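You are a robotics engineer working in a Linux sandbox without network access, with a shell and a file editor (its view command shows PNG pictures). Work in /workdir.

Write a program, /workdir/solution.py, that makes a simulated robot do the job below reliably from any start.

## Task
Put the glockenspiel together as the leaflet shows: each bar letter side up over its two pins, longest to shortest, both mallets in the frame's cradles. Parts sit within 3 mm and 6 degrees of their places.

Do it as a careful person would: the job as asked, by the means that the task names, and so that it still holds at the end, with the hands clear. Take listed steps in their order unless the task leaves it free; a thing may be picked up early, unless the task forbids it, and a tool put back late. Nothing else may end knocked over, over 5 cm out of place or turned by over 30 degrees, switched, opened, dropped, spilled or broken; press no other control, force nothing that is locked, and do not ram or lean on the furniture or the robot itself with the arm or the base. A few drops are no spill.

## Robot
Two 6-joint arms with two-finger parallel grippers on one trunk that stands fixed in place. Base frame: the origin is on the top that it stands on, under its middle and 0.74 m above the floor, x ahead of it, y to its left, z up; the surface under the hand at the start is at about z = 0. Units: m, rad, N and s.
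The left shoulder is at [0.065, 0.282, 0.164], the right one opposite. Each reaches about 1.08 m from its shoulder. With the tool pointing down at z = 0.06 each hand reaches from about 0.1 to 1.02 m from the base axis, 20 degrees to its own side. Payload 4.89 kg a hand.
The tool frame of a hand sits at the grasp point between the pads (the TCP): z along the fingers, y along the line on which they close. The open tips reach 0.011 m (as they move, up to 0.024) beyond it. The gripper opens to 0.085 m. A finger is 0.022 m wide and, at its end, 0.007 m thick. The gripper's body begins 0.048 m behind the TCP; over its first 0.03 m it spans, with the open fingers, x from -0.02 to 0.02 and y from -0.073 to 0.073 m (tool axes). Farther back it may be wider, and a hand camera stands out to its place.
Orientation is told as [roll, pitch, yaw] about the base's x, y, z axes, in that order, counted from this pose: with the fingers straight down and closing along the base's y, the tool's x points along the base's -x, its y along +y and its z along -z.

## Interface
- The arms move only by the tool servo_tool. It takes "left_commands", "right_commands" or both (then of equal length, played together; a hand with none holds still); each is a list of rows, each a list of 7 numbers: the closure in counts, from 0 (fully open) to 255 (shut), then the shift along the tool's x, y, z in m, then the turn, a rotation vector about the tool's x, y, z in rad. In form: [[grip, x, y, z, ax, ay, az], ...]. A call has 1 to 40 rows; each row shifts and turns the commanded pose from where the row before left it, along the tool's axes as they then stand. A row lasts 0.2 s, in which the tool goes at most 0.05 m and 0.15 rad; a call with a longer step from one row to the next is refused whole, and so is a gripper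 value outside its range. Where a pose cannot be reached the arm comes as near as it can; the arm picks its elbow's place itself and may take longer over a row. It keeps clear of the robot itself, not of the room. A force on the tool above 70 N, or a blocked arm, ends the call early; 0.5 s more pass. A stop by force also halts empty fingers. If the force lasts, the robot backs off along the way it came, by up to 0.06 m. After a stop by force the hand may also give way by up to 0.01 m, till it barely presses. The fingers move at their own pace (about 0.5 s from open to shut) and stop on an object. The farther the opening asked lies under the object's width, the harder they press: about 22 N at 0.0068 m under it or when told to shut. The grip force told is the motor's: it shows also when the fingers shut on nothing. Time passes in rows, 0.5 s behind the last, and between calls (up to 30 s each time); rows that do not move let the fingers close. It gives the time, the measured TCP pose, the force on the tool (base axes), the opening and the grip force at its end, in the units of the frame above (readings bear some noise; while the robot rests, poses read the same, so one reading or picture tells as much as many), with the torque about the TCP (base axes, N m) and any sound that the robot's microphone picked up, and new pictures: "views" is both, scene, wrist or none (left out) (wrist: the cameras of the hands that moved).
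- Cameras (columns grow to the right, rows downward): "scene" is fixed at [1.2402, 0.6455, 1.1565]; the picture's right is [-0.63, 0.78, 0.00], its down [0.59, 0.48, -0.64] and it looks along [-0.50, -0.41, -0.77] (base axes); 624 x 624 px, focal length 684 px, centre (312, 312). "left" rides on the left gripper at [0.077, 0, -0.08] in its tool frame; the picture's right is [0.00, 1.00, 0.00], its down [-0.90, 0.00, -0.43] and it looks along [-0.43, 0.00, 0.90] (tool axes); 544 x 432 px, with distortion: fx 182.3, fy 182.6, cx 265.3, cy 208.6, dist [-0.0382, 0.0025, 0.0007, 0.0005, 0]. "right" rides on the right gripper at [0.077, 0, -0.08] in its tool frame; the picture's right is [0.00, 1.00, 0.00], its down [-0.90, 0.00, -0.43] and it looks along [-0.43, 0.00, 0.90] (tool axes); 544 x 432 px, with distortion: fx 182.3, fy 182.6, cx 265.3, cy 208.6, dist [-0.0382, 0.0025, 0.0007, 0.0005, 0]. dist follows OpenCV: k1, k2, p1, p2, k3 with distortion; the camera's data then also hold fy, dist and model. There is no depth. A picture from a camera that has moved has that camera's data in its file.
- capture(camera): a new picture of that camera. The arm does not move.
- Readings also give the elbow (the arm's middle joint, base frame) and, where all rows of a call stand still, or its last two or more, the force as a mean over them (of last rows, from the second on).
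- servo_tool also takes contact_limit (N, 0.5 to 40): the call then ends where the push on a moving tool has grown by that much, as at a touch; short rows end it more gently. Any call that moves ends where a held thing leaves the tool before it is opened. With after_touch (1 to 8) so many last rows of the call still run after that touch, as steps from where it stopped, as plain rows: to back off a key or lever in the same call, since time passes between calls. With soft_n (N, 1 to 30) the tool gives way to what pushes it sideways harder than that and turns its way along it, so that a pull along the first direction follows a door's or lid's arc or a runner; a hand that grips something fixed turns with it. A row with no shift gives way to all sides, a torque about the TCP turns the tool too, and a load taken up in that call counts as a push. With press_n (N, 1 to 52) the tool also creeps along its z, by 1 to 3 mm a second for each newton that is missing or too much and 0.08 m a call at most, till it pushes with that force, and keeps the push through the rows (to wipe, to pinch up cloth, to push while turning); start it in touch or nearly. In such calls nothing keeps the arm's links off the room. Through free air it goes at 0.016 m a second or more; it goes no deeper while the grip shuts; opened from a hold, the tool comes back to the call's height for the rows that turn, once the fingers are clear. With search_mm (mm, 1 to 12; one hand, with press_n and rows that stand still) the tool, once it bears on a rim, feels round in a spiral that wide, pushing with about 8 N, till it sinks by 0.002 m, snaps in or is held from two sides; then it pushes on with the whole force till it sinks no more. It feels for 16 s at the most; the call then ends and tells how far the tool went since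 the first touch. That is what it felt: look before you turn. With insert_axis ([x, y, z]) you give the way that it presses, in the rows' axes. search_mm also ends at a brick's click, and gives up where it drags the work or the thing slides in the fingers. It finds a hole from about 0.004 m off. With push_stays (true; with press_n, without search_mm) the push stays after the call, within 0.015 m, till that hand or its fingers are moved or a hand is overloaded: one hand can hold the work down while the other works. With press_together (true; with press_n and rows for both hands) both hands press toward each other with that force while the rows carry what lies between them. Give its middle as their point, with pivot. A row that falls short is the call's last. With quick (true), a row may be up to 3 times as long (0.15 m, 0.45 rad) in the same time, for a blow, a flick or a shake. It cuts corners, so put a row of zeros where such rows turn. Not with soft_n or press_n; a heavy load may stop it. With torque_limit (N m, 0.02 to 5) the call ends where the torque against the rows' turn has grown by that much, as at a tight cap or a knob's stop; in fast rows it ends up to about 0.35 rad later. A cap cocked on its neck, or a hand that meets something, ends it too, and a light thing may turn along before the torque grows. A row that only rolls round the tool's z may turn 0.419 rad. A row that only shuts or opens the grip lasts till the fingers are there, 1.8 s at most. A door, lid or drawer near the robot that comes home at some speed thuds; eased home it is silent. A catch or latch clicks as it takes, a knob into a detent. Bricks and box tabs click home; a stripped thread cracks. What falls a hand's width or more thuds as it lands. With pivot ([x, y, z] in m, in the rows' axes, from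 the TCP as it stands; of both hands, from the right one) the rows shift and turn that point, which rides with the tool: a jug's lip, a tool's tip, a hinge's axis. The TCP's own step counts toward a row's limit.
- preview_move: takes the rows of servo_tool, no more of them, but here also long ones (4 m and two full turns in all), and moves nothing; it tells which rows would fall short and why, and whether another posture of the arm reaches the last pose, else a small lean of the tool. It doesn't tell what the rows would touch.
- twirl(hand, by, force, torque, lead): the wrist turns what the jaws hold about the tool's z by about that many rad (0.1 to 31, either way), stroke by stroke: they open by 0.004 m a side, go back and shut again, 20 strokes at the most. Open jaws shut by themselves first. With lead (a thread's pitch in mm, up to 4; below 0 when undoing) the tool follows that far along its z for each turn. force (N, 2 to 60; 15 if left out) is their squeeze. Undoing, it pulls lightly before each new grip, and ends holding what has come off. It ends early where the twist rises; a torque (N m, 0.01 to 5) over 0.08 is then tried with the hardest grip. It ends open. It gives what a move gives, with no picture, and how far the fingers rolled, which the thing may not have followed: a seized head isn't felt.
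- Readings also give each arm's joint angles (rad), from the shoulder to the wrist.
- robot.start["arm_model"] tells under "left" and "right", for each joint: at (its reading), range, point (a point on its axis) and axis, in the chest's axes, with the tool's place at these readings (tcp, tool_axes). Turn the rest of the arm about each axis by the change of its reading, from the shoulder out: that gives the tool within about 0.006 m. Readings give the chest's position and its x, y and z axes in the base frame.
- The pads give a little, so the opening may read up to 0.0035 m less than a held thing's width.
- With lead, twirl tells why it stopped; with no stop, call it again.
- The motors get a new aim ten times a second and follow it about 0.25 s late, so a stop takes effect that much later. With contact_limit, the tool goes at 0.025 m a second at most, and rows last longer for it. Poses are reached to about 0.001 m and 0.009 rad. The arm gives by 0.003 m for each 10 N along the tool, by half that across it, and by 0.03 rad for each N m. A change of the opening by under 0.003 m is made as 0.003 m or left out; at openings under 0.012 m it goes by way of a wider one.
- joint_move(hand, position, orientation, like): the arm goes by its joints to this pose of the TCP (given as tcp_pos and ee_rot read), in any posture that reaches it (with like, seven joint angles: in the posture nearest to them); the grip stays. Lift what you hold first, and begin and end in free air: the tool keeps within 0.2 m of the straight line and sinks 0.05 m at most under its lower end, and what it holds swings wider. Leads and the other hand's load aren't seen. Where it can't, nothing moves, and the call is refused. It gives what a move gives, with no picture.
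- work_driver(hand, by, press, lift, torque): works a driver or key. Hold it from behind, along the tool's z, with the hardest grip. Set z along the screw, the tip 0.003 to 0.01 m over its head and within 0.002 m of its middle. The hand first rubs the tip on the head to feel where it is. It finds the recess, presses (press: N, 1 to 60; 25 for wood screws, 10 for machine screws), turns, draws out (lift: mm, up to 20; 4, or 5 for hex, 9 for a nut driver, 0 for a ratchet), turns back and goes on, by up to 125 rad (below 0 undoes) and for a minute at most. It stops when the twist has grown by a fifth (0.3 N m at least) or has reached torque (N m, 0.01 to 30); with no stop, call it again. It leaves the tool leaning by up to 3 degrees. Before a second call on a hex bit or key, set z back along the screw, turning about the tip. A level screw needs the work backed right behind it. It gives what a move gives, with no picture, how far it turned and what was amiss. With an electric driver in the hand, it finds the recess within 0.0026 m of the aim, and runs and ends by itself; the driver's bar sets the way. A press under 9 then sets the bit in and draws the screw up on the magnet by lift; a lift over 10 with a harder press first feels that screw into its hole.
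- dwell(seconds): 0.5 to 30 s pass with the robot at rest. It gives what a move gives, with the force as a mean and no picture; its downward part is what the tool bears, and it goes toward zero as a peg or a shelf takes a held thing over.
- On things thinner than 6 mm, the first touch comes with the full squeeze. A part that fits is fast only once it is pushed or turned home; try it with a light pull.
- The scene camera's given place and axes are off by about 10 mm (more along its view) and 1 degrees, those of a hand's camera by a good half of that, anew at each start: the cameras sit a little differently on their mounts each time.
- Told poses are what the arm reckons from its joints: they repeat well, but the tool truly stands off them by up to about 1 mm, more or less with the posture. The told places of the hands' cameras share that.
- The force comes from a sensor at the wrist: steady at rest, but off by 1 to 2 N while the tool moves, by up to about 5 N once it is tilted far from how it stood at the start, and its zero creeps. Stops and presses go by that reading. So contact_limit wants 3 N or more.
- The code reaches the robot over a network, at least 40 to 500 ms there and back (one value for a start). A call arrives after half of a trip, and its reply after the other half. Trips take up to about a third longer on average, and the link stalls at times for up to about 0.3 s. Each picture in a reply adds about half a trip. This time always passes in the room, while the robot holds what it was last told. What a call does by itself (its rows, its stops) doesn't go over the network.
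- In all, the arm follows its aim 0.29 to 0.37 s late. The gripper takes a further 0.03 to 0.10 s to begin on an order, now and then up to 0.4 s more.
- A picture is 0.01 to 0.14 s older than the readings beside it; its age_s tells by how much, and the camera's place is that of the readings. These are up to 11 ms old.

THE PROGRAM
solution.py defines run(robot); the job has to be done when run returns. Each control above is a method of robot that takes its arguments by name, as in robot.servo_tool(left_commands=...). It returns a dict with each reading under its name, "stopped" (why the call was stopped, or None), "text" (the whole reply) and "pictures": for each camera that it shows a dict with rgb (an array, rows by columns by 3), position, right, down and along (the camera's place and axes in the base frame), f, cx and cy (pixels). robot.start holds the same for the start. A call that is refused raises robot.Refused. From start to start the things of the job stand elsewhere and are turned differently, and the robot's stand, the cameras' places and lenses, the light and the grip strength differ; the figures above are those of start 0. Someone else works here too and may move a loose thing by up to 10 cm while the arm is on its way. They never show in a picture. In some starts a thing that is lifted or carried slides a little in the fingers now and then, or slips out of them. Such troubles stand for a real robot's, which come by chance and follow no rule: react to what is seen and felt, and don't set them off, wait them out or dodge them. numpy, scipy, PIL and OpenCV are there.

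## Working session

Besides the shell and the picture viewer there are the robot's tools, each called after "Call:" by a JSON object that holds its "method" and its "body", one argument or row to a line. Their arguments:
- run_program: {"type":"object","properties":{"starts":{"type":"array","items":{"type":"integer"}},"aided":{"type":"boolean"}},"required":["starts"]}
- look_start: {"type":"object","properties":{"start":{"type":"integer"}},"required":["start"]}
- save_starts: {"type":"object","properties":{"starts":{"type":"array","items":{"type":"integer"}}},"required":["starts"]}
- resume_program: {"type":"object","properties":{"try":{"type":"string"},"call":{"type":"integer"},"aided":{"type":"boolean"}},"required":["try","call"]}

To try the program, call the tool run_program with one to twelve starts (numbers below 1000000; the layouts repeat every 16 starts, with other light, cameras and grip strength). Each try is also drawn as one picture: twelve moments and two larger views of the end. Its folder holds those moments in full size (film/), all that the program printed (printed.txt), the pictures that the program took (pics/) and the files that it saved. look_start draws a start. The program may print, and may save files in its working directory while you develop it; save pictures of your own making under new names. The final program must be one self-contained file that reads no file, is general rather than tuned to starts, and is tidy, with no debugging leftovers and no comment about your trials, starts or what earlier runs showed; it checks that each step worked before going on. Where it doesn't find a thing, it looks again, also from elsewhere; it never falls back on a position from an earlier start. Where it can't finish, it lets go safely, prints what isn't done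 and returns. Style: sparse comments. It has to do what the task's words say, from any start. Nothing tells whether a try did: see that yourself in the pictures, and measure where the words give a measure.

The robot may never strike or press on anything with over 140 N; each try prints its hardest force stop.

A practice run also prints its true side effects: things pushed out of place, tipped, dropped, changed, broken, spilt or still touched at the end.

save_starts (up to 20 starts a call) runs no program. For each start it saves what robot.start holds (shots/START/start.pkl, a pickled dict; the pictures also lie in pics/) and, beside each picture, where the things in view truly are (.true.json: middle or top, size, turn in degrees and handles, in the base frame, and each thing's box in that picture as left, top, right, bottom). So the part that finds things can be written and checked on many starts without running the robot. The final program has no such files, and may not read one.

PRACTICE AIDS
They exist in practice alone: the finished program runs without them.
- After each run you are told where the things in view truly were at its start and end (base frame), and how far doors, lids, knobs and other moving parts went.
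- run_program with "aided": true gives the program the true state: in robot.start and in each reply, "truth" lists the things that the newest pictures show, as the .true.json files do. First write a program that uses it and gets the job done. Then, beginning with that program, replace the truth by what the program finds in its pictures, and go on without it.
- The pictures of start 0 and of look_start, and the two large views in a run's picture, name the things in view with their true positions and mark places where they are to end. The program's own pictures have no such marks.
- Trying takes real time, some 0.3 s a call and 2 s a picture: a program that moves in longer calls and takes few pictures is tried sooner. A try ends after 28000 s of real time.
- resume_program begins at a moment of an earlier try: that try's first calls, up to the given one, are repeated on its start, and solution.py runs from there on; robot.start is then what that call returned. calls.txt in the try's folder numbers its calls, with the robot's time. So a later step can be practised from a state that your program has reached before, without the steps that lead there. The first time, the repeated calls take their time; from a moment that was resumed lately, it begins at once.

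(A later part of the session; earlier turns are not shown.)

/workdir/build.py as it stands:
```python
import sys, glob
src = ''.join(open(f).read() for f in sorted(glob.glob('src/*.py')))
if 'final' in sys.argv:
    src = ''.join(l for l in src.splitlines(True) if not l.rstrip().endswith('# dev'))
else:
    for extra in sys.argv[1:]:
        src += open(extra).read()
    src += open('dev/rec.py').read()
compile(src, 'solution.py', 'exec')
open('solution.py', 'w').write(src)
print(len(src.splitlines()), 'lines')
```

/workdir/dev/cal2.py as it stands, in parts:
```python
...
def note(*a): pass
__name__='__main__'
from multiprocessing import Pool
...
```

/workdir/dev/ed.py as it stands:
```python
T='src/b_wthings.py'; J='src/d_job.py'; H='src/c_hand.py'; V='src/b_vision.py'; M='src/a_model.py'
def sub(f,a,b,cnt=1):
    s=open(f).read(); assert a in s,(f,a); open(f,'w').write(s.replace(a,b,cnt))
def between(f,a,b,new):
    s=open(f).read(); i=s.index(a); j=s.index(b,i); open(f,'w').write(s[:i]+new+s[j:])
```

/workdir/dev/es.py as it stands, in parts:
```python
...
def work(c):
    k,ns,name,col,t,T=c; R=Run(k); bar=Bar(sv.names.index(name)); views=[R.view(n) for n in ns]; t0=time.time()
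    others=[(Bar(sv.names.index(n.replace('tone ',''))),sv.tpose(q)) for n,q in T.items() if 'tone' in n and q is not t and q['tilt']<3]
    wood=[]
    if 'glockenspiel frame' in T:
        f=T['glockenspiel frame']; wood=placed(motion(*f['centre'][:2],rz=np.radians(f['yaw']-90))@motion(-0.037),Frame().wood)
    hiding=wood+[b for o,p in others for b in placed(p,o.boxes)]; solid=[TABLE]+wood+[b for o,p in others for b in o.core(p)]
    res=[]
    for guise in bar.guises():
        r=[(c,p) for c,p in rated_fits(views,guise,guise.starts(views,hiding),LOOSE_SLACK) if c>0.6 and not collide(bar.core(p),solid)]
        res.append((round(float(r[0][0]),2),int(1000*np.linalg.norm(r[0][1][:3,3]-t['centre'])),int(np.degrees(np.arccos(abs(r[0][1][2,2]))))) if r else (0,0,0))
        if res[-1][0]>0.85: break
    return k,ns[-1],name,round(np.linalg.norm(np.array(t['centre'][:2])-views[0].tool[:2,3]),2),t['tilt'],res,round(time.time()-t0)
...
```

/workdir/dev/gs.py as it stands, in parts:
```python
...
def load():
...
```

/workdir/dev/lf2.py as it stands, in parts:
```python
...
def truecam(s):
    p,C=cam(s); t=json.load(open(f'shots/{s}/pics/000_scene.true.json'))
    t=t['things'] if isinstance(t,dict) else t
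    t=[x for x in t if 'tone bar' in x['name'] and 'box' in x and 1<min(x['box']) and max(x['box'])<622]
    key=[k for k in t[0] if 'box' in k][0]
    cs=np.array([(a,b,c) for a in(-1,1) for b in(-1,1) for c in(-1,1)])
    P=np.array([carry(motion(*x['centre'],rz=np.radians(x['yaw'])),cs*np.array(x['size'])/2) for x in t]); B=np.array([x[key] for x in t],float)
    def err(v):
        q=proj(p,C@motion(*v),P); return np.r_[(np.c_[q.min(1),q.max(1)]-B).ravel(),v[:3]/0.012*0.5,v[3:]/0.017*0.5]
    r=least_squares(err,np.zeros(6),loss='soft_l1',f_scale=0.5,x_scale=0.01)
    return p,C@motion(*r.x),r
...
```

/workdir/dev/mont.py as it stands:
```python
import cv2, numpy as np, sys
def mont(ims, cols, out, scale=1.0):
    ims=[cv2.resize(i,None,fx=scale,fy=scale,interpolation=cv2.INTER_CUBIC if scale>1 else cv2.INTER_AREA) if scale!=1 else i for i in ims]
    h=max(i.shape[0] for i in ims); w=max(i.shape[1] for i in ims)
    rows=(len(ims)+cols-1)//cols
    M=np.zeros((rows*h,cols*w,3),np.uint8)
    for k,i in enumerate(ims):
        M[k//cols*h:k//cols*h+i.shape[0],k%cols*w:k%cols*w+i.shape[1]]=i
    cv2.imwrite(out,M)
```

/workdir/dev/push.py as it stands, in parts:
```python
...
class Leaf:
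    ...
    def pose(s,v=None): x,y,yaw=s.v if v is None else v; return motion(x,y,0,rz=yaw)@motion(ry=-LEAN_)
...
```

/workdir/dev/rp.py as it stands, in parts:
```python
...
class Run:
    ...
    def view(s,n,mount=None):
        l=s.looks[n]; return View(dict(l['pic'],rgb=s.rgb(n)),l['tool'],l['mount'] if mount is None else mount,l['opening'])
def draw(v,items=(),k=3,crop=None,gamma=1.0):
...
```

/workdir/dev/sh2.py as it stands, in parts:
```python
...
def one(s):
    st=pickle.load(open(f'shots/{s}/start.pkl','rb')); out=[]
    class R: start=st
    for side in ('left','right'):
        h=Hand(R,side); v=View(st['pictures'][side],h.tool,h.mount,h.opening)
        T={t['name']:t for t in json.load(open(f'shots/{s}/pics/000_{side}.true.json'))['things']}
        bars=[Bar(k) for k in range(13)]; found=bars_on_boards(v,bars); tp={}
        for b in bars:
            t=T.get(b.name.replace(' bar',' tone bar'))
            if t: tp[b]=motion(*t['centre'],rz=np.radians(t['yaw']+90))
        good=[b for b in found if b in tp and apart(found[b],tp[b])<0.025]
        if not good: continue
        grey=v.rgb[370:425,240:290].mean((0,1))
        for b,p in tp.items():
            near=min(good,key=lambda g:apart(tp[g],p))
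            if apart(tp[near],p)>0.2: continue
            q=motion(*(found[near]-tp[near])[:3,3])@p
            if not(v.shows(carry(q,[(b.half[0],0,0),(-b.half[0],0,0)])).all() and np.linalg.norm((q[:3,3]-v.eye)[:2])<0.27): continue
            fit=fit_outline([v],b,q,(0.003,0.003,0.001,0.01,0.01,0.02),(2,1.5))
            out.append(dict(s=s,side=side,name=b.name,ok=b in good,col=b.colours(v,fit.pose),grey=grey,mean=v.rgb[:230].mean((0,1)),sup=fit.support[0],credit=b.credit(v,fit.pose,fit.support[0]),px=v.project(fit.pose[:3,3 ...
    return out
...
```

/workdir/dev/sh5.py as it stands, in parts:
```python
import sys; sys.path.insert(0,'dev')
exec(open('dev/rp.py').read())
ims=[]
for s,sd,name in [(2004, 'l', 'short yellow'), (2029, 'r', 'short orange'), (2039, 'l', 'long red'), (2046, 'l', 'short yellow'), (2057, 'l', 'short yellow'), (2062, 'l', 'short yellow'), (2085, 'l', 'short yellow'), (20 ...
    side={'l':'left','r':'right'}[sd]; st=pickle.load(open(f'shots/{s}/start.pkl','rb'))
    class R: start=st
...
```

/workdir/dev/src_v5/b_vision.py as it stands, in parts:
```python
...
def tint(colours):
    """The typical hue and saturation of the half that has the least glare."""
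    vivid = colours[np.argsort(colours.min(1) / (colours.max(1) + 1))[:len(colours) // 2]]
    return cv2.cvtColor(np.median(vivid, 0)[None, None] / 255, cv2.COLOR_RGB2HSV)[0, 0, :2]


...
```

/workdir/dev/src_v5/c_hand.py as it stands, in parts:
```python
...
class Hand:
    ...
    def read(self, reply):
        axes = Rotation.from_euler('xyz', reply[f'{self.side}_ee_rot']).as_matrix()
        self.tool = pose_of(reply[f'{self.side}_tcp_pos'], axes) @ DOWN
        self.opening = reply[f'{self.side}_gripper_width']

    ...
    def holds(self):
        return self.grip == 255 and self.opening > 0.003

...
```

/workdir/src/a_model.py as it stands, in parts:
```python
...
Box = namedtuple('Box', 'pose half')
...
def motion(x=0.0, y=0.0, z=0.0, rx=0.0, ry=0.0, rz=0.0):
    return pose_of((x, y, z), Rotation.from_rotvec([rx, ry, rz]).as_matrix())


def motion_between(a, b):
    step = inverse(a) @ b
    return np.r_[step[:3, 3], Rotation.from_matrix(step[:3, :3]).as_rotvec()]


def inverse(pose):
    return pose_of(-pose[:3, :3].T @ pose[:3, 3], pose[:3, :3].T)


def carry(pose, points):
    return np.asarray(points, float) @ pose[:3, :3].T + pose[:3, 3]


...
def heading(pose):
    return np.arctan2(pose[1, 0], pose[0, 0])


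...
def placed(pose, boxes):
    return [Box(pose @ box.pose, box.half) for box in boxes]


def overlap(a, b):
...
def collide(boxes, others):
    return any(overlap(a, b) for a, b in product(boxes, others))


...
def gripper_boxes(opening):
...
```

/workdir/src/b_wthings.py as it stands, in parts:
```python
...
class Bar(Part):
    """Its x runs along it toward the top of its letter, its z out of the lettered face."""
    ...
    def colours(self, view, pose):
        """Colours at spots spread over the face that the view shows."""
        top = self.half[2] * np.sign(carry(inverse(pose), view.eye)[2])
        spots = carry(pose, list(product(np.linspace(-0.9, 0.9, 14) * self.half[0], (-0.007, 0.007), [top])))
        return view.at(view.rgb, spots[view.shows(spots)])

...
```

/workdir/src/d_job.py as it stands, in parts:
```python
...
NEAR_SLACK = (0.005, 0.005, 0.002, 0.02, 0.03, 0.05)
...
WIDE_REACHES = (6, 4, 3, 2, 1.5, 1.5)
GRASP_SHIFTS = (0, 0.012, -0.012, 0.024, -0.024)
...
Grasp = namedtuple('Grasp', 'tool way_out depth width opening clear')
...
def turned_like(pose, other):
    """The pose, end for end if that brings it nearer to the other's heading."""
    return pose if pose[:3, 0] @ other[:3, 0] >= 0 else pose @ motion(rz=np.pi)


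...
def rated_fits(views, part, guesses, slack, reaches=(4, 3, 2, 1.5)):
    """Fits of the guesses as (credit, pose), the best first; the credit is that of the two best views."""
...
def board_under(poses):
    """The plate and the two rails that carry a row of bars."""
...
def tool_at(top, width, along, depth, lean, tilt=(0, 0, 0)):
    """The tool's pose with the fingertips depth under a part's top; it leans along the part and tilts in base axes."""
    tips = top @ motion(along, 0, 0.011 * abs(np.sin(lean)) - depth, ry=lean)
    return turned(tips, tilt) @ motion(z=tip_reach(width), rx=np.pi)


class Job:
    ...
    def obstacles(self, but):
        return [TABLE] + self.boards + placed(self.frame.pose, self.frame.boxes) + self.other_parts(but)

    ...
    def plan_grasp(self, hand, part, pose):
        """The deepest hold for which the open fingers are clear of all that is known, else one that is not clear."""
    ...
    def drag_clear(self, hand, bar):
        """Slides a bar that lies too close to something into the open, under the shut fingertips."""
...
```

View /tmp/a.png

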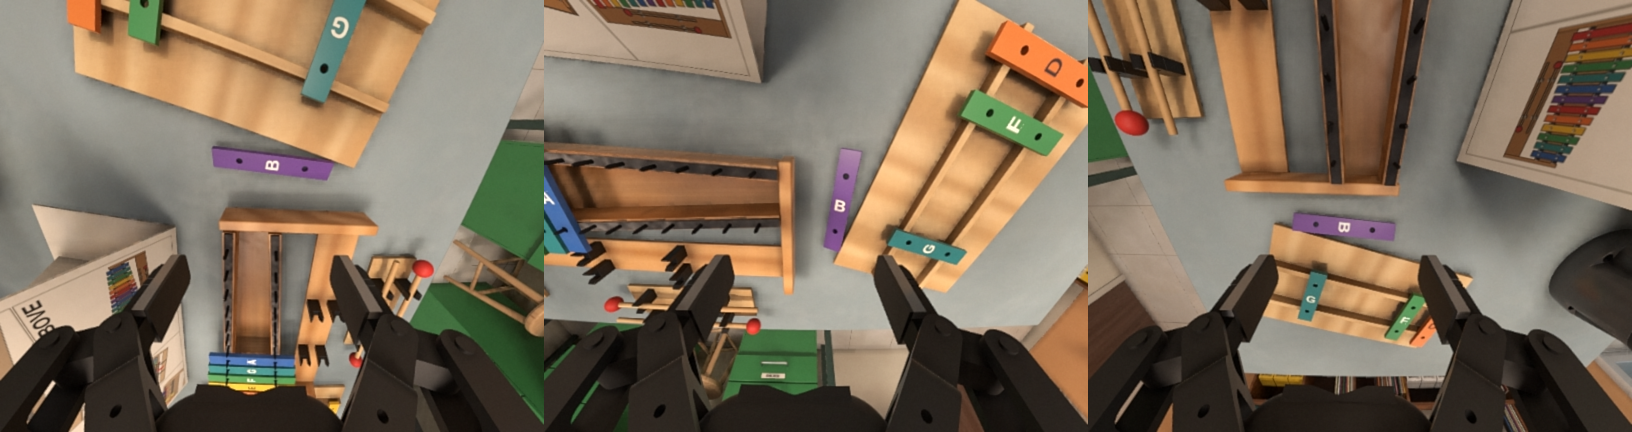

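```bash
cd /workdir && cat > dev/p1.py <<'E'
import sys; sys.path.insert(0,'dev')
exec(open('dev/rp.py').read())
def scene(s,homes=0):
    st=pickle.load(open(f'shots/{s}/start.pkl','rb'))
    class R: start=st
    j=Job(R); T=json.load(open(f'shots/{s}/pics/000_scene.true.json'))['things']; D={t['name']:t for t in T}
    f=D['glockenspiel frame']; yaw=np.radians(f['yaw']-90); j.frame.pose=motion(*f['centre'][:2],rz=yaw)@motion(-0.037)
    for b in j.bars:
        t=D[b.name.replace(' bar',' tone bar')]; b.pose=b.source=turned_like(motion(*t['centre'],rz=np.radians(t['yaw']+90)),motion(rz=-np.pi/2))
    for sg in (1,-1): j.boards+=board_under([b.pose for b in j.bars if b.pose[1,3]*sg>0])
    for b in j.bars[:homes]: b.pose=j.frame.pose@b.seat; j.home.append(b)
    return j
class Quiet:
    def __init__(s,h): s.h=h; s.log=[]
def try_drag(j,hand,bar):
    hand.move=lambda *a,**k: True; j.travel=lambda *a: True
    return j.drag_clear(hand,bar)
if __name__=='__main__':
    j=scene(2102,6); b=j.bars[6]; b.pose=motion(0.4489,0.3361,0.0072,rz=3.021)@motion(rx=-0.35)
    for sb in range(6):
        b.setbacks=sb; g=j.plan_grasp(j.left,b,b.pose); print(g.clear,g.depth,g.opening,g.tool[:3,3].round(3),g.tool[:3,2].round(2),try_drag(j,j.left,b))
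        if sb==0:
            for k,gb in enumerate(placed(g.tool,gripper_boxes(g.opening))):
                for o in j.obstacles(b):
                    if overlap(gb,o): print('  finger box',k,'hits',o.pose[:3,3].round(3),o.half.round(3))
E
python dev/p1.py; grep -n "def plan_grasp" -A48 src/d_job.py
```

```text
False 0.013 0.036 [0.448 0.331 0.021] [ 0.04  0.34 -0.94] False
  finger box 1 hits [0.457 0.07  0.044] [0.005 0.2   0.001]
  finger box 1 hits [0.457 0.07  0.021] [0.006 0.2   0.021]
  finger box 1 hits [0.453 0.25  0.051] [0.002 0.002 0.01 ]
  finger box 2 hits [ 0.    0.   -0.05] [1.   1.   0.05]
  finger box 4 hits [0.457 0.07  0.044] [0.005 0.2   0.001]
  finger box 4 hits [0.457 0.07  0.021] [0.006 0.2   0.021]
  finger box 4 hits [0.477 0.275 0.02 ] [0.084 0.006 0.02 ]
  finger box 5 hits [0.43  0.465 0.004] [0.092 0.145 0.004]
False 0.013 0.03 [0.436 0.333 0.021] [ 0.04  0.34 -0.94] False
False 0.013 0.03 [0.46  0.33  0.021] [ 0.04  0.34 -0.94] False
False 0.013 0.03 [0.424 0.334 0.021] [ 0.04  0.34 -0.94] False
False 0.013 0.03 [0.472 0.328 0.021] [ 0.04  0.34 -0.94] False
False 0.013 0.03 [0.448 0.331 0.021] [ 0.04  0.34 -0.94] False
315:    def plan_grasp(self, hand, part, pose):
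316-        """The deepest hold for which the open fingers are clear of all that is known, else one that is not clear."""
317-        top, width = part.handle(pose)
318-        if abs(yaw_of(top @ motion(rx=np.pi))) > YAW_LIMIT:
319-            top = top @ motion(rz=np.pi)
320-        roll = np.arctan2(top[2, 1], top[2, 2])
321-        top = top @ motion(rx=np.clip(roll, -0.35, 0.35) - roll)
322-        # Leaning inward and away from the base keeps the shoulder off the leaflet and brings near places into reach.
323-        swing, radial = hand.swing(top), np.r_[top[:2, 3] - hand.base, 0]
324-        lean = np.clip(swing - 0.2, 0, 0.18) * -hand.sign * top[1, 0] * (part.setbacks % 2 == 0)
325-        tilt = np.cross((0, 0, np.clip(max(swing - 0.35, 3 * (0.28 - np.linalg.norm(radial))), 0, 0.24)), unit(radial))
326-        rooms = (0.008,) if part.setbacks else (0.014, 0.008)
327-        holds = [Grasp(tool_at(top, width, along, depth, lean, tilt), top[:3, 2], depth, width, width + room, True)
328-                 for shifts in (GRASP_SHIFTS, part.far_shifts)
329-                 for depth, along, room in product(part.depths, np.roll(shifts, -part.setbacks), rooms)]
330-        obstacles = [box for box in self.obstacles(part) if overlap(box, Box(top, np.array([0.12, 0.1, 0.15])))]
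331-        return next((hold for hold in holds if not collide(placed(hold.tool, gripper_boxes(hold.opening)), obstacles)),
332-                    holds[0]._replace(clear=False))
333-
334-    def drag_clear(self, hand, bar):
335-        """Slides a bar that lies too close to something into the open, under the shut fingertips."""
336-        obstacles = self.obstacles(bar)
337-        in_the_way = [box for box in obstacles if not collide(bar.core(bar.pose), [box])]
338-        top, _ = bar.handle(bar.pose)
339-        for x, y in np.roll(DRAGS, -bar.setbacks, 0):
340-            shift = motion(*motion(rz=heading(top))[:3, :2] @ (x, y))
341-            goal = shift @ bar.pose
342-            if collide(bar.core(goal), in_the_way) or not self.plan_grasp(hand, bar, goal).clear:
343-                continue
344-            for turn, aside in product((0, np.pi / 2), (0, 0.005, -0.005)):
345-                yaw = (heading(top) + turn + np.pi / 2) % np.pi - np.pi / 2
346-                start = pointing_down(*carry(top, (0, aside, 0)) + (0, 0, tip_reach(0)), yaw)
347-                shut = placed(motion(z=0.005) @ start, gripper_boxes(0))
348-                if not collide(shut + placed(shift, shut), obstacles):
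349-                    note('  drag', x, y, turn, aside)  # dev
350-                    hand.set_opening(0)
351-                    self.travel(hand, raised(start, CLEAR_Z))
352-                    hand.move(motion(z=-0.004) @ start, pace=0.004, contact_limit=4)
353-                    if apart(hand.tool, start) < 0.009:
354-                        hand.move(shift @ hand.aim, pace=0.004, press_n=7)
355-                    hand.move(raised(hand.aim, CLEAR_Z), pace=0.01)
356-                    return True
357-        return False
358-
359-    def pick(self, hand, part):
360-        """Lifts the part and gives its pose in the hand, or None if the fingers did not get it."""
361-        grasp = self.plan_grasp(hand, part, part.pose)
362-        note('  grasp', hand.side, grasp.depth, round(grasp.opening, 3), grasp.clear, np.round(motion_between(part.pose, grasp.tool)[0], 3))  # dev
363-        if not grasp.clear and part in self.bars and abs(part.pose[2, 2]) > 0.8 and self.drag_clear(hand, part):
```

```bash
cd /workdir && cat > dev/p2.py <<'E'
import sys; sys.path.insert(0,'dev')
__name__='x'
exec(open('dev/p1.py').read())
__name__='__main__'
def note(*a): pass
from scipy.optimize import linprog
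from multiprocessing import Pool
def height(boxes,P):
    h=np.zeros(len(P))
    for b in boxes:
        q=carry(inverse(b.pose),np.c_[P,np.zeros(len(P))]); ins=(np.abs(q[:,:2])<=b.half[:2]).all(1)
        h[ins]=np.maximum(h[ins],b.pose[2,3]+b.half[2])
    return h
def settle(j,b,x,y,yaw):
    U=np.array(list(product(np.linspace(-1,1,70)*b.half[0],np.linspace(-1,1,12)*b.half[1])))
    base=motion(x,y,rz=yaw); h=height(j.obstacles(b),carry(base,np.c_[U,np.zeros(len(U))])[:,:2])
    r=linprog([1,0,0],A_ub=-np.c_[np.ones(len(U)),U],b_ub=-h,bounds=[(None,None)]*3)
    z,a,c=r.x
    if abs(a)>0.55 or abs(c)>0.6: return None
    return base@motion(z=z)@motion(ry=-np.arctan(a))@motion(rx=np.arctan(c))@motion(z=0.003)
def one(seed):
    r=np.random.default_rng(seed); k=int(r.integers(13)); j=scene(int(r.integers(16)),k); b=j.bars[k]; seat=j.frame.pose@b.seat
    for _ in range(50):
        t=r.uniform(); p=(1-t)*b.source[:2,3]+t*seat[:2,3]+r.normal(0,0.025,2)
        pose=settle(j,b,*p,heading(b.source)+r.uniform(-1,1)*np.pi)
        if pose is not None: break
    b.pose=pose; hand=j.left if pose[1,3]>j.frame.pose[1,3]+0.03 else j.right
    g=j.plan_grasp(hand,b,pose)
    if g.clear: return 'clear',g.depth,seed,None
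    if try_drag(j,hand,b): return 'drag',0,seed,None
    b.setbacks=1
    if j.plan_grasp(hand,b,pose).clear or try_drag(j,hand,b): return 'second',0,seed,None
    q=inverse(j.frame.pose)@pose
    return 'none',0,seed,(k,q[:3,3].round(3).tolist(),round(heading(q),2),round(pose[2,0],2),round(pose[2,1],2))
import collections
with Pool(2) as p: R=p.map(one,range(int(sys.argv[1])),chunksize=4)
print(collections.Counter((r[0],r[1]) for r in R))
for r in R:
    if r[0]=='none': print(r[2:])
E
time OMP_NUM_THREADS=1 timeout 570 python dev/p2.py 400
```

```text
Counter({('clear', 0.013): 214, ('clear', 0.005): 105, ('clear', 0.009): 68, ('clear', 0.0035): 11, ('drag', 0): 2})
real	0m9.380s
user	0m17.305s
sys	0m0.513s
```

```bash
cd /workdir && time OMP_NUM_THREADS=1 timeout 570 python dev/p2.py 6000
```

```text
Counter({('clear', 0.013): 2947, ('clear', 0.005): 1557, ('clear', 0.009): 1158, ('clear', 0.0035): 201, ('drag', 0): 88, ('none', 0): 49})
(413, (3, [0.064, 0.113, 0.008], np.float64(1.49), np.float64(0.0), np.float64(-0.4)))
(589, (6, [0.107, 0.273, 0.007], np.float64(2.62), np.float64(0.0), np.float64(-0.34)))
(649, (8, [-0.002, 0.15, 0.027], np.float64(1.68), np.float64(0.35), np.float64(0.23)))
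(678, (8, [0.004, 0.162, 0.027], np.float64(1.7), np.float64(0.38), np.float64(-0.05)))
(834, (12, [0.076, 0.102, 0.026], np.float64(-1.36), np.float64(0.42), np.float64(0.11)))
(930, (1, [0.001, -0.067, 0.003], np.float64(-1.38), np.float64(0.0), np.float64(0.0)))
(951, (10, [-0.025, 0.288, 0.007], np.float64(-2.99), np.float64(0.0), np.float64(-0.37)))
(1097, (1, [0.059, 0.114, 0.008], np.float64(1.7), np.float64(0.0), np.float64(-0.4)))
(1130, (7, [0.049, -0.227, 0.003], np.float64(-3.12), np.float64(0.0), np.float64(0.0)))
(1377, (8, [-0.003, 0.161, 0.027], np.float64(-1.71), np.float64(-0.39), np.float64(0.0)))
(1489, (3, [-0.001, -0.022, 0.003], np.float64(1.38), np.float64(0.0), np.float64(0.0)))
(1529, (8, [-0.1, 0.267, 0.007], np.float64(-0.05), np.float64(0.0), np.float64(0.37)))
(1867, (0, [0.044, -0.244, 0.007], np.float64(-3.07), np.float64(0.0), np.float64(0.34)))
(1937, (3, [0.066, 0.037, 0.008], np.float64(1.67), np.float64(-0.03), np.float64(-0.28)))
(1991, (6, [-0.007, 0.11, 0.003], np.float64(1.48), np.float64(0.0), np.float64(0.0)))
(2040, (8, [-0.01, 0.115, 0.003], np.float64(1.51), np.float64(0.0), np.float64(0.0)))
(2118, (2, [0.068, -0.227, 0.008], np.float64(0.04), np.float64(0.0), np.float64(-0.41)))
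(2177, (3, [-0.006, -0.022, 0.003], np.float64(-1.69), np.float64(0.0), np.float64(0.0)))
(2844, (9, [0.145, -0.236, 0.007], np.float64(-3.12), np.float64(0.0), np.float64(0.37)))
(3000, (10, [-0.064, 0.293, 0.007], np.float64(3.05), np.float64(0.0), np.float64(-0.34)))
(3098, (3, [0.079, 0.266, 0.008], np.float64(2.88), np.float64(0.0), np.float64(-0.41)))
(3154, (6, [0.013, 0.066, 0.003], np.float64(-1.53), np.float64(0.0), np.float64(0.0)))
(3210, (1, [-0.0, -0.073, 0.003], np.float64(1.35), np.float64(0.0), np.float64(0.0)))
(3239, (6, [-0.003, 0.1, 0.003], np.float64(-1.76), np.float64(0.0), np.float64(0.0)))
(3304, (8, [-0.002, 0.163, 0.028], np.float64(-1.73), np.float64(-0.39), np.float64(-0.06)))
(3321, (6, [-0.001, 0.077, 0.003], np.float64(-1.48), np.float64(0.0), np.float64(0.0)))
(3418, (2, [0.084, -0.236, 0.007], np.float64(2.98), np.float64(0.0), np.float64(0.34)))
(3630, (10, [0.003, 0.163, 0.032], np.float64(1.33), np.float64(0.42), np.float64(-0.38)))
(3862, (8, [-0.092, 0.309, 0.007], np.float64(2.91), np.float64(0.0), np.float64(-0.34)))
(3877, (3, [0.091, 0.003, 0.027], np.float64(-1.92), np.float64(-0.27), np.float64(0.27)))
(4235, (9, [0.186, -0.247, 0.008], np.float64(-0.05), np.float64(0.0), np.float64(-0.41)))
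(4239, (8, [0.002, 0.26, 0.007], np.float64(-0.35), np.float64(0.0), np.float64(0.34)))
(4272, (8, [-0.084, 0.265, 0.008], np.float64(-0.1), np.float64(0.0), np.float64(0.41)))
(4341, (8, [0.006, 0.097, 0.029], np.float64(-1.36), np.float64(0.41), np.float64(0.0)))
(4379, (1, [0.0, 0.009, 0.003], np.float64(1.73), np.float64(0.0), np.float64(0.0)))
(4571, (3, [0.011, -0.025, 0.003], np.float64(1.56), np.float64(0.0), np.float64(0.0)))
(4738, (7, [-0.025, -0.245, 0.007], np.float64(3.0), np.float64(0.0), np.float64(0.34)))
(4741, (3, [0.07, 0.076, 0.01], np.float64(-1.76), np.float64(-0.05), np.float64(0.26)))
(4807, (1, [0.067, 0.038, 0.009], np.float64(-1.43), np.float64(0.04), np.float64(0.26)))
(4841, (8, [-0.084, 0.254, 0.007], np.float64(3.05), np.float64(0.0), np.float64(-0.37)))
(4869, (3, [0.055, 0.128, 0.025], np.float64(1.76), np.float64(0.26), np.float64(0.16)))
(4900, (3, [0.061, 0.1, 0.003], np.float64(-1.5), np.float64(0.0), np.float64(0.0)))
(5066, (8, [-0.006, 0.133, 0.003], np.float64(1.56), np.float64(0.0), np.float64(0.0)))
(5337, (1, [-0.001, 0.014, 0.003], np.float64(-1.72), np.float64(0.0), np.float64(0.0)))
(5670, (3, [0.063, 0.052, 0.003], np.float64(-1.59), np.float64(0.0), np.float64(0.0)))
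(5788, (11, [0.056, 0.286, 0.007], np.float64(2.71), np.float64(0.0), np.float64(-0.34)))
(5842, (11, [0.049, 0.276, 0.007], np.float64(-2.98), np.float64(0.0), np.float64(-0.34)))
(5972, (1, [0.01, 0.085, 0.003], np.float64(-1.5), np.float64(0.0), np.float64(0.0)))
(5978, (5, [0.083, -0.243, 0.008], np.float64(-3.09), np.float64(0.0), np.float64(0.41)))
real	3m8.327s
user	6m5.571s
sys	0m4.284s
```

```bash
cd /workdir && python - <<'E'
import sys; sys.path.insert(0,'dev')
from ed import *
between(J,"        roll = np.arctan2(top[2, 1], top[2, 2])\n        top = top @","        # Leaning inward",'''        roll = np.arctan2(top[2, 1], top[2, 2])
        upright = top @ motion(rx=-roll)
        faces = [upright @ motion(rx=np.clip(roll, -0.35, 0.35)), upright]
''')
between(J,"        holds = [Grasp(tool_at(top, width, along","    def drag_clear",'''        holds = [Grasp(tool_at(face, width, along, depth, lean, tilt), face[:3, 2], depth, width, width + room, True)
                 for face, shifts in product(faces, (GRASP_SHIFTS, part.far_shifts))
                 for depth, along, room in product(part.depths, np.roll(shifts, -part.setbacks), rooms)]
        obstacles = [box for box in self.obstacles(part) if overlap(box, Box(top, np.array([0.12, 0.1, 0.15])))]
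        return next((hold for hold in holds if not collide(placed(hold.tool, gripper_boxes(hold.opening)), obstacles)),
                    holds[0]._replace(clear=False))

''')
E
python dev/p1.py;  time OMP_NUM_THREADS=1 timeout 570 python dev/p2.py 6000 | sed 's/np.float64//g'
```

```text
  drag 0.0 0.018 0 0
True 0.009 0.03 [0.449 0.335 0.025] [ 0.  0. -1.] True
  drag 0.0 0.009 0 0
True 0.009 0.03 [0.437 0.337 0.025] [ 0.  0. -1.] True
  drag 0.0 0.009 0 0
True 0.009 0.03 [0.425 0.338 0.025] [ 0.  0. -1.] True
  drag 0.0 -0.009 0 0
True 0.009 0.03 [0.425 0.338 0.025] [ 0.  0. -1.] True
  drag 0.0 0.0 0 0
True 0.009 0.03 [0.449 0.335 0.025] [ 0.  0. -1.] True
  drag 0.05 0.018 0 0
True 0.009 0.03 [0.449 0.335 0.025] [ 0.  0. -1.] True
Counter({('clear', 0.013): 2949, ('clear', 0.005): 1572, ('clear', 0.009): 1181, ('clear', 0.0035): 210, ('drag', 0): 59, ('none', 0): 29})
(413, (3, [0.064, 0.113, 0.008], (1.49), (0.0), (-0.4)))
(649, (8, [-0.002, 0.15, 0.027], (1.68), (0.35), (0.23)))
(678, (8, [0.004, 0.162, 0.027], (1.7), (0.38), (-0.05)))
(930, (1, [0.001, -0.067, 0.003], (-1.38), (0.0), (0.0)))
(1097, (1, [0.059, 0.114, 0.008], (1.7), (0.0), (-0.4)))
(1130, (7, [0.049, -0.227, 0.003], (-3.12), (0.0), (0.0)))
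(1377, (8, [-0.003, 0.161, 0.027], (-1.71), (-0.39), (0.0)))
(1489, (3, [-0.001, -0.022, 0.003], (1.38), (0.0), (0.0)))
(1937, (3, [0.066, 0.037, 0.008], (1.67), (-0.03), (-0.28)))
(1991, (6, [-0.007, 0.11, 0.003], (1.48), (0.0), (0.0)))
(2040, (8, [-0.01, 0.115, 0.003], (1.51), (0.0), (0.0)))
(2118, (2, [0.068, -0.227, 0.008], (0.04), (0.0), (-0.41)))
(2177, (3, [-0.006, -0.022, 0.003], (-1.69), (0.0), (0.0)))
(3154, (6, [0.013, 0.066, 0.003], (-1.53), (0.0), (0.0)))
(3210, (1, [-0.0, -0.073, 0.003], (1.35), (0.0), (0.0)))
(3239, (6, [-0.003, 0.1, 0.003], (-1.76), (0.0), (0.0)))
(3304, (8, [-0.002, 0.163, 0.028], (-1.73), (-0.39), (-0.06)))
(3321, (6, [-0.001, 0.077, 0.003], (-1.48), (0.0), (0.0)))
(3630, (10, [0.003, 0.163, 0.032], (1.33), (0.42), (-0.38)))
(4341, (8, [0.006, 0.097, 0.029], (-1.36), (0.41), (0.0)))
(4379, (1, [0.0, 0.009, 0.003], (1.73), (0.0), (0.0)))
(4571, (3, [0.011, -0.025, 0.003], (1.56), (0.0), (0.0)))
(4807, (1, [0.067, 0.038, 0.009], (-1.43), (0.04), (0.26)))
(4869, (3, [0.055, 0.128, 0.025], (1.76), (0.26), (0.16)))
(4900, (3, [0.061, 0.1, 0.003], (-1.5), (0.0), (0.0)))
(5066, (8, [-0.006, 0.133, 0.003], (1.56), (0.0), (0.0)))
(5337, (1, [-0.001, 0.014, 0.003], (-1.72), (0.0), (0.0)))
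(5670, (3, [0.063, 0.052, 0.003], (-1.59), (0.0), (0.0)))
(5972, (1, [0.01, 0.085, 0.003], (-1.5), (0.0), (0.0)))
real	3m22.884s
user	6m34.268s
sys	0m4.118s
```

```bash
cd /workdir && python - <<'E'
import sys; sys.path.insert(0,'dev')
from ed import *
sub(J,"faces = [upright @ motion(rx=np.clip(roll, -0.35, 0.35)), upright]","faces = [upright @ motion(rx=np.clip(roll, -0.35, 0.35)), upright][::-1 if part.setbacks % 2 else 1]")
sub(J,"        if not grasp.clear and part in self.bars and abs(part.pose[2, 2]) > 0.8 and self.drag_clear(hand, part):",
"""        hemmed_in = not grasp.clear or part.setbacks % 4 == 3
        if hemmed_in and part in self.bars and abs(part.pose[2, 2]) > 0.8 and self.drag_clear(hand, part):""")
E
python build.py; cat dev/drops.py; cat dev/res.py
```

```text
1353 lines


# ---- forced drops: one for most parts; the run ends at the first part that is not recovered
_DROP = dict(rng=None, armed=False)
_play = Hand.play
def _drop_play(self, steps, **options):
    rng = _DROP['rng']
    steps = list(steps)
    if self.holds() and not options and len(steps) > 8 and _DROP['armed']:
        _DROP['armed'] = False
        k = int(rng.integers(len(steps) // 3, len(steps) - 2))
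        wide = int(np.clip(round((FULL_OPENING - self.opening - 0.008) / FULL_OPENING * 255), 0, 255))
        rows = [[255 if i < k else wide, *map(float, s)] for i, s in enumerate(steps[:k + 3])]
        rows += [[wide, 0, 0, 0, 0, 0, 0]] * 2 + [[255, 0, 0, 0, 0, 0, 0]] * 2
        reply = self.robot.servo_tool(**{f'{self.side}_commands': rows[:40]}, views='none')
        self.read(reply)
        note('  FORCED', k, len(steps), np.round(self.tool[:3, 3], 3), self.opening)
        return False
    return _play(self, steps, **options)
Hand.play = _drop_play
_install = Job.install
def _drop_install(self, part):
    if _DROP['rng'] is None:
        _DROP['rng'] = np.random.default_rng(int(self.left.robot.start['pictures']['scene']['rgb'].sum()))
    _DROP['armed'] = _DROP['rng'].random() < 0.6
    _install(self, part)
    if part not in self.home:
        raise Unfinished('gave up ' + part.name)
Job.install = _drop_install
"""python dev/res.py RUN:START CALL PART [PART...] : builds a solution that installs those parts from that moment."""
import sys,subprocess; sys.path.insert(0,'dev')
from rp import *
R=Run(sys.argv[1]); n=int(sys.argv[2]); names=sys.argv[3:]
mounts={l['side']:l['mount'].tolist() for l in R.rec['looks']}
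told={}
for l in R.rec['looks']:
    told.setdefault(l['side'],l['mount'].tolist())
first={}; last={}
for c in R.rec['calls']:
    for t in c['r'].get('truth',[]):
        first.setdefault(t['name'],t)
        if c['n']<=n+8: last[t['name']]=t
src={b.name:(first[b.name[:-3]+'tone bar']['centre'],np.radians(first[b.name[:-3]+'tone bar']['yaw']+90)) for b in map(Bar,range(13))}
f=last['glockenspiel frame']; fp=motion(*f['centre'][:2],rz=np.radians(f['yaw']-90))@motion(-0.037)
state={}
for b in map(Bar,range(13)):
    t=last[b.name[:-3]+'tone bar']; c=np.array(t['centre'])
    state[b.name]='home' if np.linalg.norm(c-(fp@b.seat)[:3,3])<0.004 else 'source' if np.linalg.norm(c-src[b.name][0])<0.003 else 'stray'
r=next(R.calls[m]['r'] for m in range(n,0,-1) if 'left_tcp_pos' in R.calls[m]['r'])
read={k:v for k,v in r.items() if k.endswith(('tcp_pos','ee_rot','gripper_width'))}
open('dev/_res.py','w').write(f'''

_MOUNT={mounts}
_TOLD={told}
_SRC={ {k:(v[0],float(v[1])) for k,v in src.items()} }
_STATE={state}
_READ={read}
def _init(self, robot, side):
    self.robot, self.side, self.sign = robot, side, 1 if side == 'left' else -1
    self.base = np.array([0.06, 0.42 * self.sign])
    self.read(_READ)
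    self.aim, self.grip = self.tool, 0
    self.told_mount, self.mount = np.array(_TOLD[side]), np.array(_MOUNT[side])
Hand.__init__ = _init
def _do(self):
    self.frame.pose = np.array({fp.tolist()})
    for bar in self.bars:
        bar.source = motion(*_SRC[bar.name][0], rz=_SRC[bar.name][1])
        if _STATE[bar.name] == 'home':
            self.home.append(bar)
        if _STATE[bar.name] == 'source':
            bar.pose = bar.lead = bar.source
    for sign in (1, -1):
        self.boards += board_under([turned_like(b.source, motion(rz=-np.pi / 2)) for b in self.bars if b.source[1, 3] * sign > 0])
    lead = min(self.hands, key=lambda h: h.tool[2, 3]).tool
    self.set_frame(self.frame.pose)
    self.find_frame()
    for name in {names}:
        part = next(p for p in self.parts if name in p.name)
        part.pose, part.lead = None, lead
        self.install(part)
Job.do = _do
''')
print(state); print(subprocess.run('python build.py dev/_res.py',shell=True,capture_output=True,text=True).stdout)
```

Call:
{"method": "run_program", "body": {
  "starts": [2102],
  "aided": true
}}

```text
start 2102: the program ran to its end; ended at 606 s after 269 calls; force stops 0; side effects: none; picture: runs/038_start2102/film.png
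truly, at the start (base frame, m): glockenspiel frame middle [0.458, 0.07, 0.031], turned 88.0 degrees; long red tone bar middle [0.41, -0.263, 0.023], turned -178.0 degrees; long orange tone bar middle [0.407, 0.473, 0.023], turned 162.0 degrees; long yellow tone bar middle [0.554, -0.259, 0.023], turned -178.0 degrees; long green tone bar middle [0.543, 0.427, 0.023], turned 162.0 degrees; long teal tone bar middle [0.314, -0.266, 0.023], turned -178.0 degrees; long blue tone bar middle [0.458, -0.262, 0.023], turned -178.0 degrees; long purple tone bar middle [0.452, 0.457, 0.023], turned 162.0 degrees; short red tone bar middle [0.362, -0.264, 0.023], turned -178.0 degrees; short orange tone bar middle [0.316, 0.503, 0.023], turned 162.0 degrees; short yellow tone bar middle [0.602, -0.258, 0.023], turned -178.0 degrees; short green tone bar middle [0.361, 0.488, 0.023], turned 162.0 degrees; short teal tone bar middle [0.498, 0.442, 0.023], turned 162.0 degrees; short blue tone bar middle [0.506, -0.26, 0.023], turned -178.0 degrees; red-headed mallet middle [0.637, 0.11, 0.031], turned 89.0 degrees; red-headed mallet middle [0.6, 0.11, 0.031], turned -91.0 degrees
truly, at the end (base frame, m): glockenspiel frame middle [0.458, 0.07, 0.031], turned 88.0 degrees; long red tone bar middle [0.415, -0.108, 0.048], turned 87.0 degrees; long orange tone bar middle [0.416, -0.079, 0.048], turned 88.0 degrees; long yellow tone bar middle [0.417, -0.049, 0.048], turned 88.0 degrees; long green tone bar middle [0.419, -0.019, 0.048], turned 88.0 degrees; long teal tone bar middle [0.419, 0.012, 0.048], turned 88.0 degrees; long blue tone bar middle [0.42, 0.041, 0.048], turned 88.0 degrees; long purple tone bar middle [0.421, 0.07, 0.048], turned 89.0 degrees; short red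 tone bar middle [0.422, 0.1, 0.048], turned 88.0 degrees; short orange tone bar middle [0.423, 0.13, 0.048], turned 88.0 degrees; short yellow tone bar middle [0.425, 0.161, 0.048], turned 88.0 degrees; short green tone bar middle [0.425, 0.191, 0.048], turned 89.0 degrees; short teal tone bar middle [0.426, 0.221, 0.048], turned 88.0 degrees; short blue tone bar middle [0.427, 0.251, 0.048], turned 88.0 degrees; red-headed mallet middle [0.542, 0.066, 0.032], turned 88.0 degrees; red-headed mallet middle [0.512, 0.068, 0.032], turned -92.0 degrees
The glockenspiel is together.
cpu 105.5
```

```bash
cd /workdir && grep -c LOST runs/038_start2102/notes.txt; python dev/res.py 37:2102 125 "long purple"
```

```text
0
{'long red bar': 'home', 'long orange bar': 'home', 'long yellow bar': 'home', 'long green bar': 'home', 'long teal bar': 'home', 'long blue bar': 'home', 'long purple bar': 'stray', 'short red bar': 'source', 'short orange bar': 'source', 'short yellow bar': 'source', 'short green bar': 'source', 'short teal bar': 'source', 'short blue bar': 'source'}
1385 lines
```

Call:
{"method": "resume_program", "body": {
  "try": "037_start2102",
  "call": 125,
  "aided": true
}}

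```text
start 2102: the program ran to its end; ended at 402 s after 44 calls; force stops 0; side effects: none; picture: runs/039_start2102/film.png
truly, at the start (base frame, m): glockenspiel frame middle [0.458, 0.07, 0.031], turned 88.0 degrees; long red tone bar middle [0.41, -0.263, 0.023], turned -178.0 degrees; long orange tone bar middle [0.407, 0.473, 0.023], turned 162.0 degrees; long yellow tone bar middle [0.554, -0.259, 0.023], turned -178.0 degrees; long green tone bar middle [0.543, 0.427, 0.023], turned 162.0 degrees; long teal tone bar middle [0.314, -0.266, 0.023], turned -178.0 degrees; long blue tone bar middle [0.458, -0.262, 0.023], turned -178.0 degrees; long purple tone bar middle [0.452, 0.457, 0.023], turned 162.0 degrees; short red tone bar middle [0.362, -0.264, 0.023], turned -178.0 degrees; short orange tone bar middle [0.316, 0.503, 0.023], turned 162.0 degrees; short yellow tone bar middle [0.602, -0.258, 0.023], turned -178.0 degrees; short green tone bar middle [0.361, 0.488, 0.023], turned 162.0 degrees; short teal tone bar middle [0.498, 0.442, 0.023], turned 162.0 degrees; short blue tone bar middle [0.506, -0.26, 0.023], turned -178.0 degrees; red-headed mallet middle [0.637, 0.11, 0.031], turned 89.0 degrees; red-headed mallet middle [0.6, 0.11, 0.031], turned -91.0 degrees
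truly, at the end (base frame, m): glockenspiel frame middle [0.458, 0.07, 0.031], turned 88.0 degrees; long red tone bar middle [0.415, -0.109, 0.048], turned 88.0 degrees; long orange tone bar middle [0.415, -0.08, 0.048], turned 88.0 degrees; long yellow tone bar middle [0.417, -0.049, 0.048], turned 88.0 degrees; long green tone bar middle [0.418, -0.02, 0.048], turned 88.0 degrees; long teal tone bar middle [0.419, 0.011, 0.048], turned 88.0 degrees; long blue tone bar middle [0.42, 0.04, 0.048], turned 88.0 degrees; long purple tone bar middle [0.42, 0.071, 0.048], turned 87.0 degrees; short red tone bar middle [0.362, -0.264, 0.023], turned -178.0 degrees; short orange tone bar middle [0.316, 0.503, 0.023], turned 162.0 degrees; short yellow tone bar middle [0.602, -0.258, 0.023], turned -178.0 degrees; short green tone bar middle [0.361, 0.488, 0.023], turned 162.0 degrees; short teal tone bar middle [0.498, 0.442, 0.023], turned 162.0 degrees; short blue tone bar middle [0.506, -0.26, 0.023], turned -178.0 degrees; red-headed mallet middle [0.637, 0.11, 0.031], turned 89.0 degrees; red-headed mallet middle [0.6, 0.11, 0.031], turned -91.0 degrees
Not in place: short red bar, short orange bar, short yellow bar, short green bar, short teal bar, short blue bar, inner mallet, outer mallet.
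cpu 21.9
```

```bash
cd /workdir && python - <<'E'
import sys; sys.path.insert(0,'dev')
exec(open('dev/rp.py').read())
r=Run('37:81'); ims=[]
for n,k in ((50,1),(73,2)):
    b=Bar(k); t=[t for t in r.calls[n]['r']['truth'] if t['name'].startswith(b.name[:-4])][0]; print(t['centre'],t['yaw'],t['tilt'],t['foot_top_z'])
    v=r.view(n); p=motion(*t['centre'],rz=np.radians(t['yaw']+90)); p[2,3]=0.0475
    for reaches in (WIDE_REACHES,(3,2,1.5)):
        c,q=rated_fits([v],b,[p],NEAR_SLACK,reaches)[0]; print(round(c,2),(motion_between(p,q)*1000).round(1))
    c,q=rated_fits([v],b,[p],NEAR_SLACK,WIDE_REACHES)[0]
    ims.append(draw(v,[(b,q)],3,(150,0,400,330)))
r=Run('37:2102'); b=Bar(4); v=r.view(83); t=[t for t in r.calls[83]['r']['truth'] if t['name'].startswith(b.name[:-4])][0]
p=motion(*t['centre'],rz=np.radians(t['yaw']+90)); print(tint(b.colours(v,p)))
ims.append(draw(v,[(b,p)],3,(150,0,400,330)))
cv2.imwrite('/tmp/a.png',np.hstack(ims))
E
```

```text
[0.41, -0.137, 0.048] 90.0 0 [0.045, 0.051]
0.76 [ 0.7  0.8  2.6  0.4 21.4 12.8]
0.9 [ 0.7  0.8  1.8  0.6  0.9 12.6]
[0.41, -0.106, 0.048] 90.0 0 [0.045, 0.051]
0.76 [ 0.1  0.2  2.4  0.5 28.5 -5.1]
0.9 [ 0.2  0.2  1.3  1.2 -0.6 -6.1]
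[35.887444    0.21433191]
```

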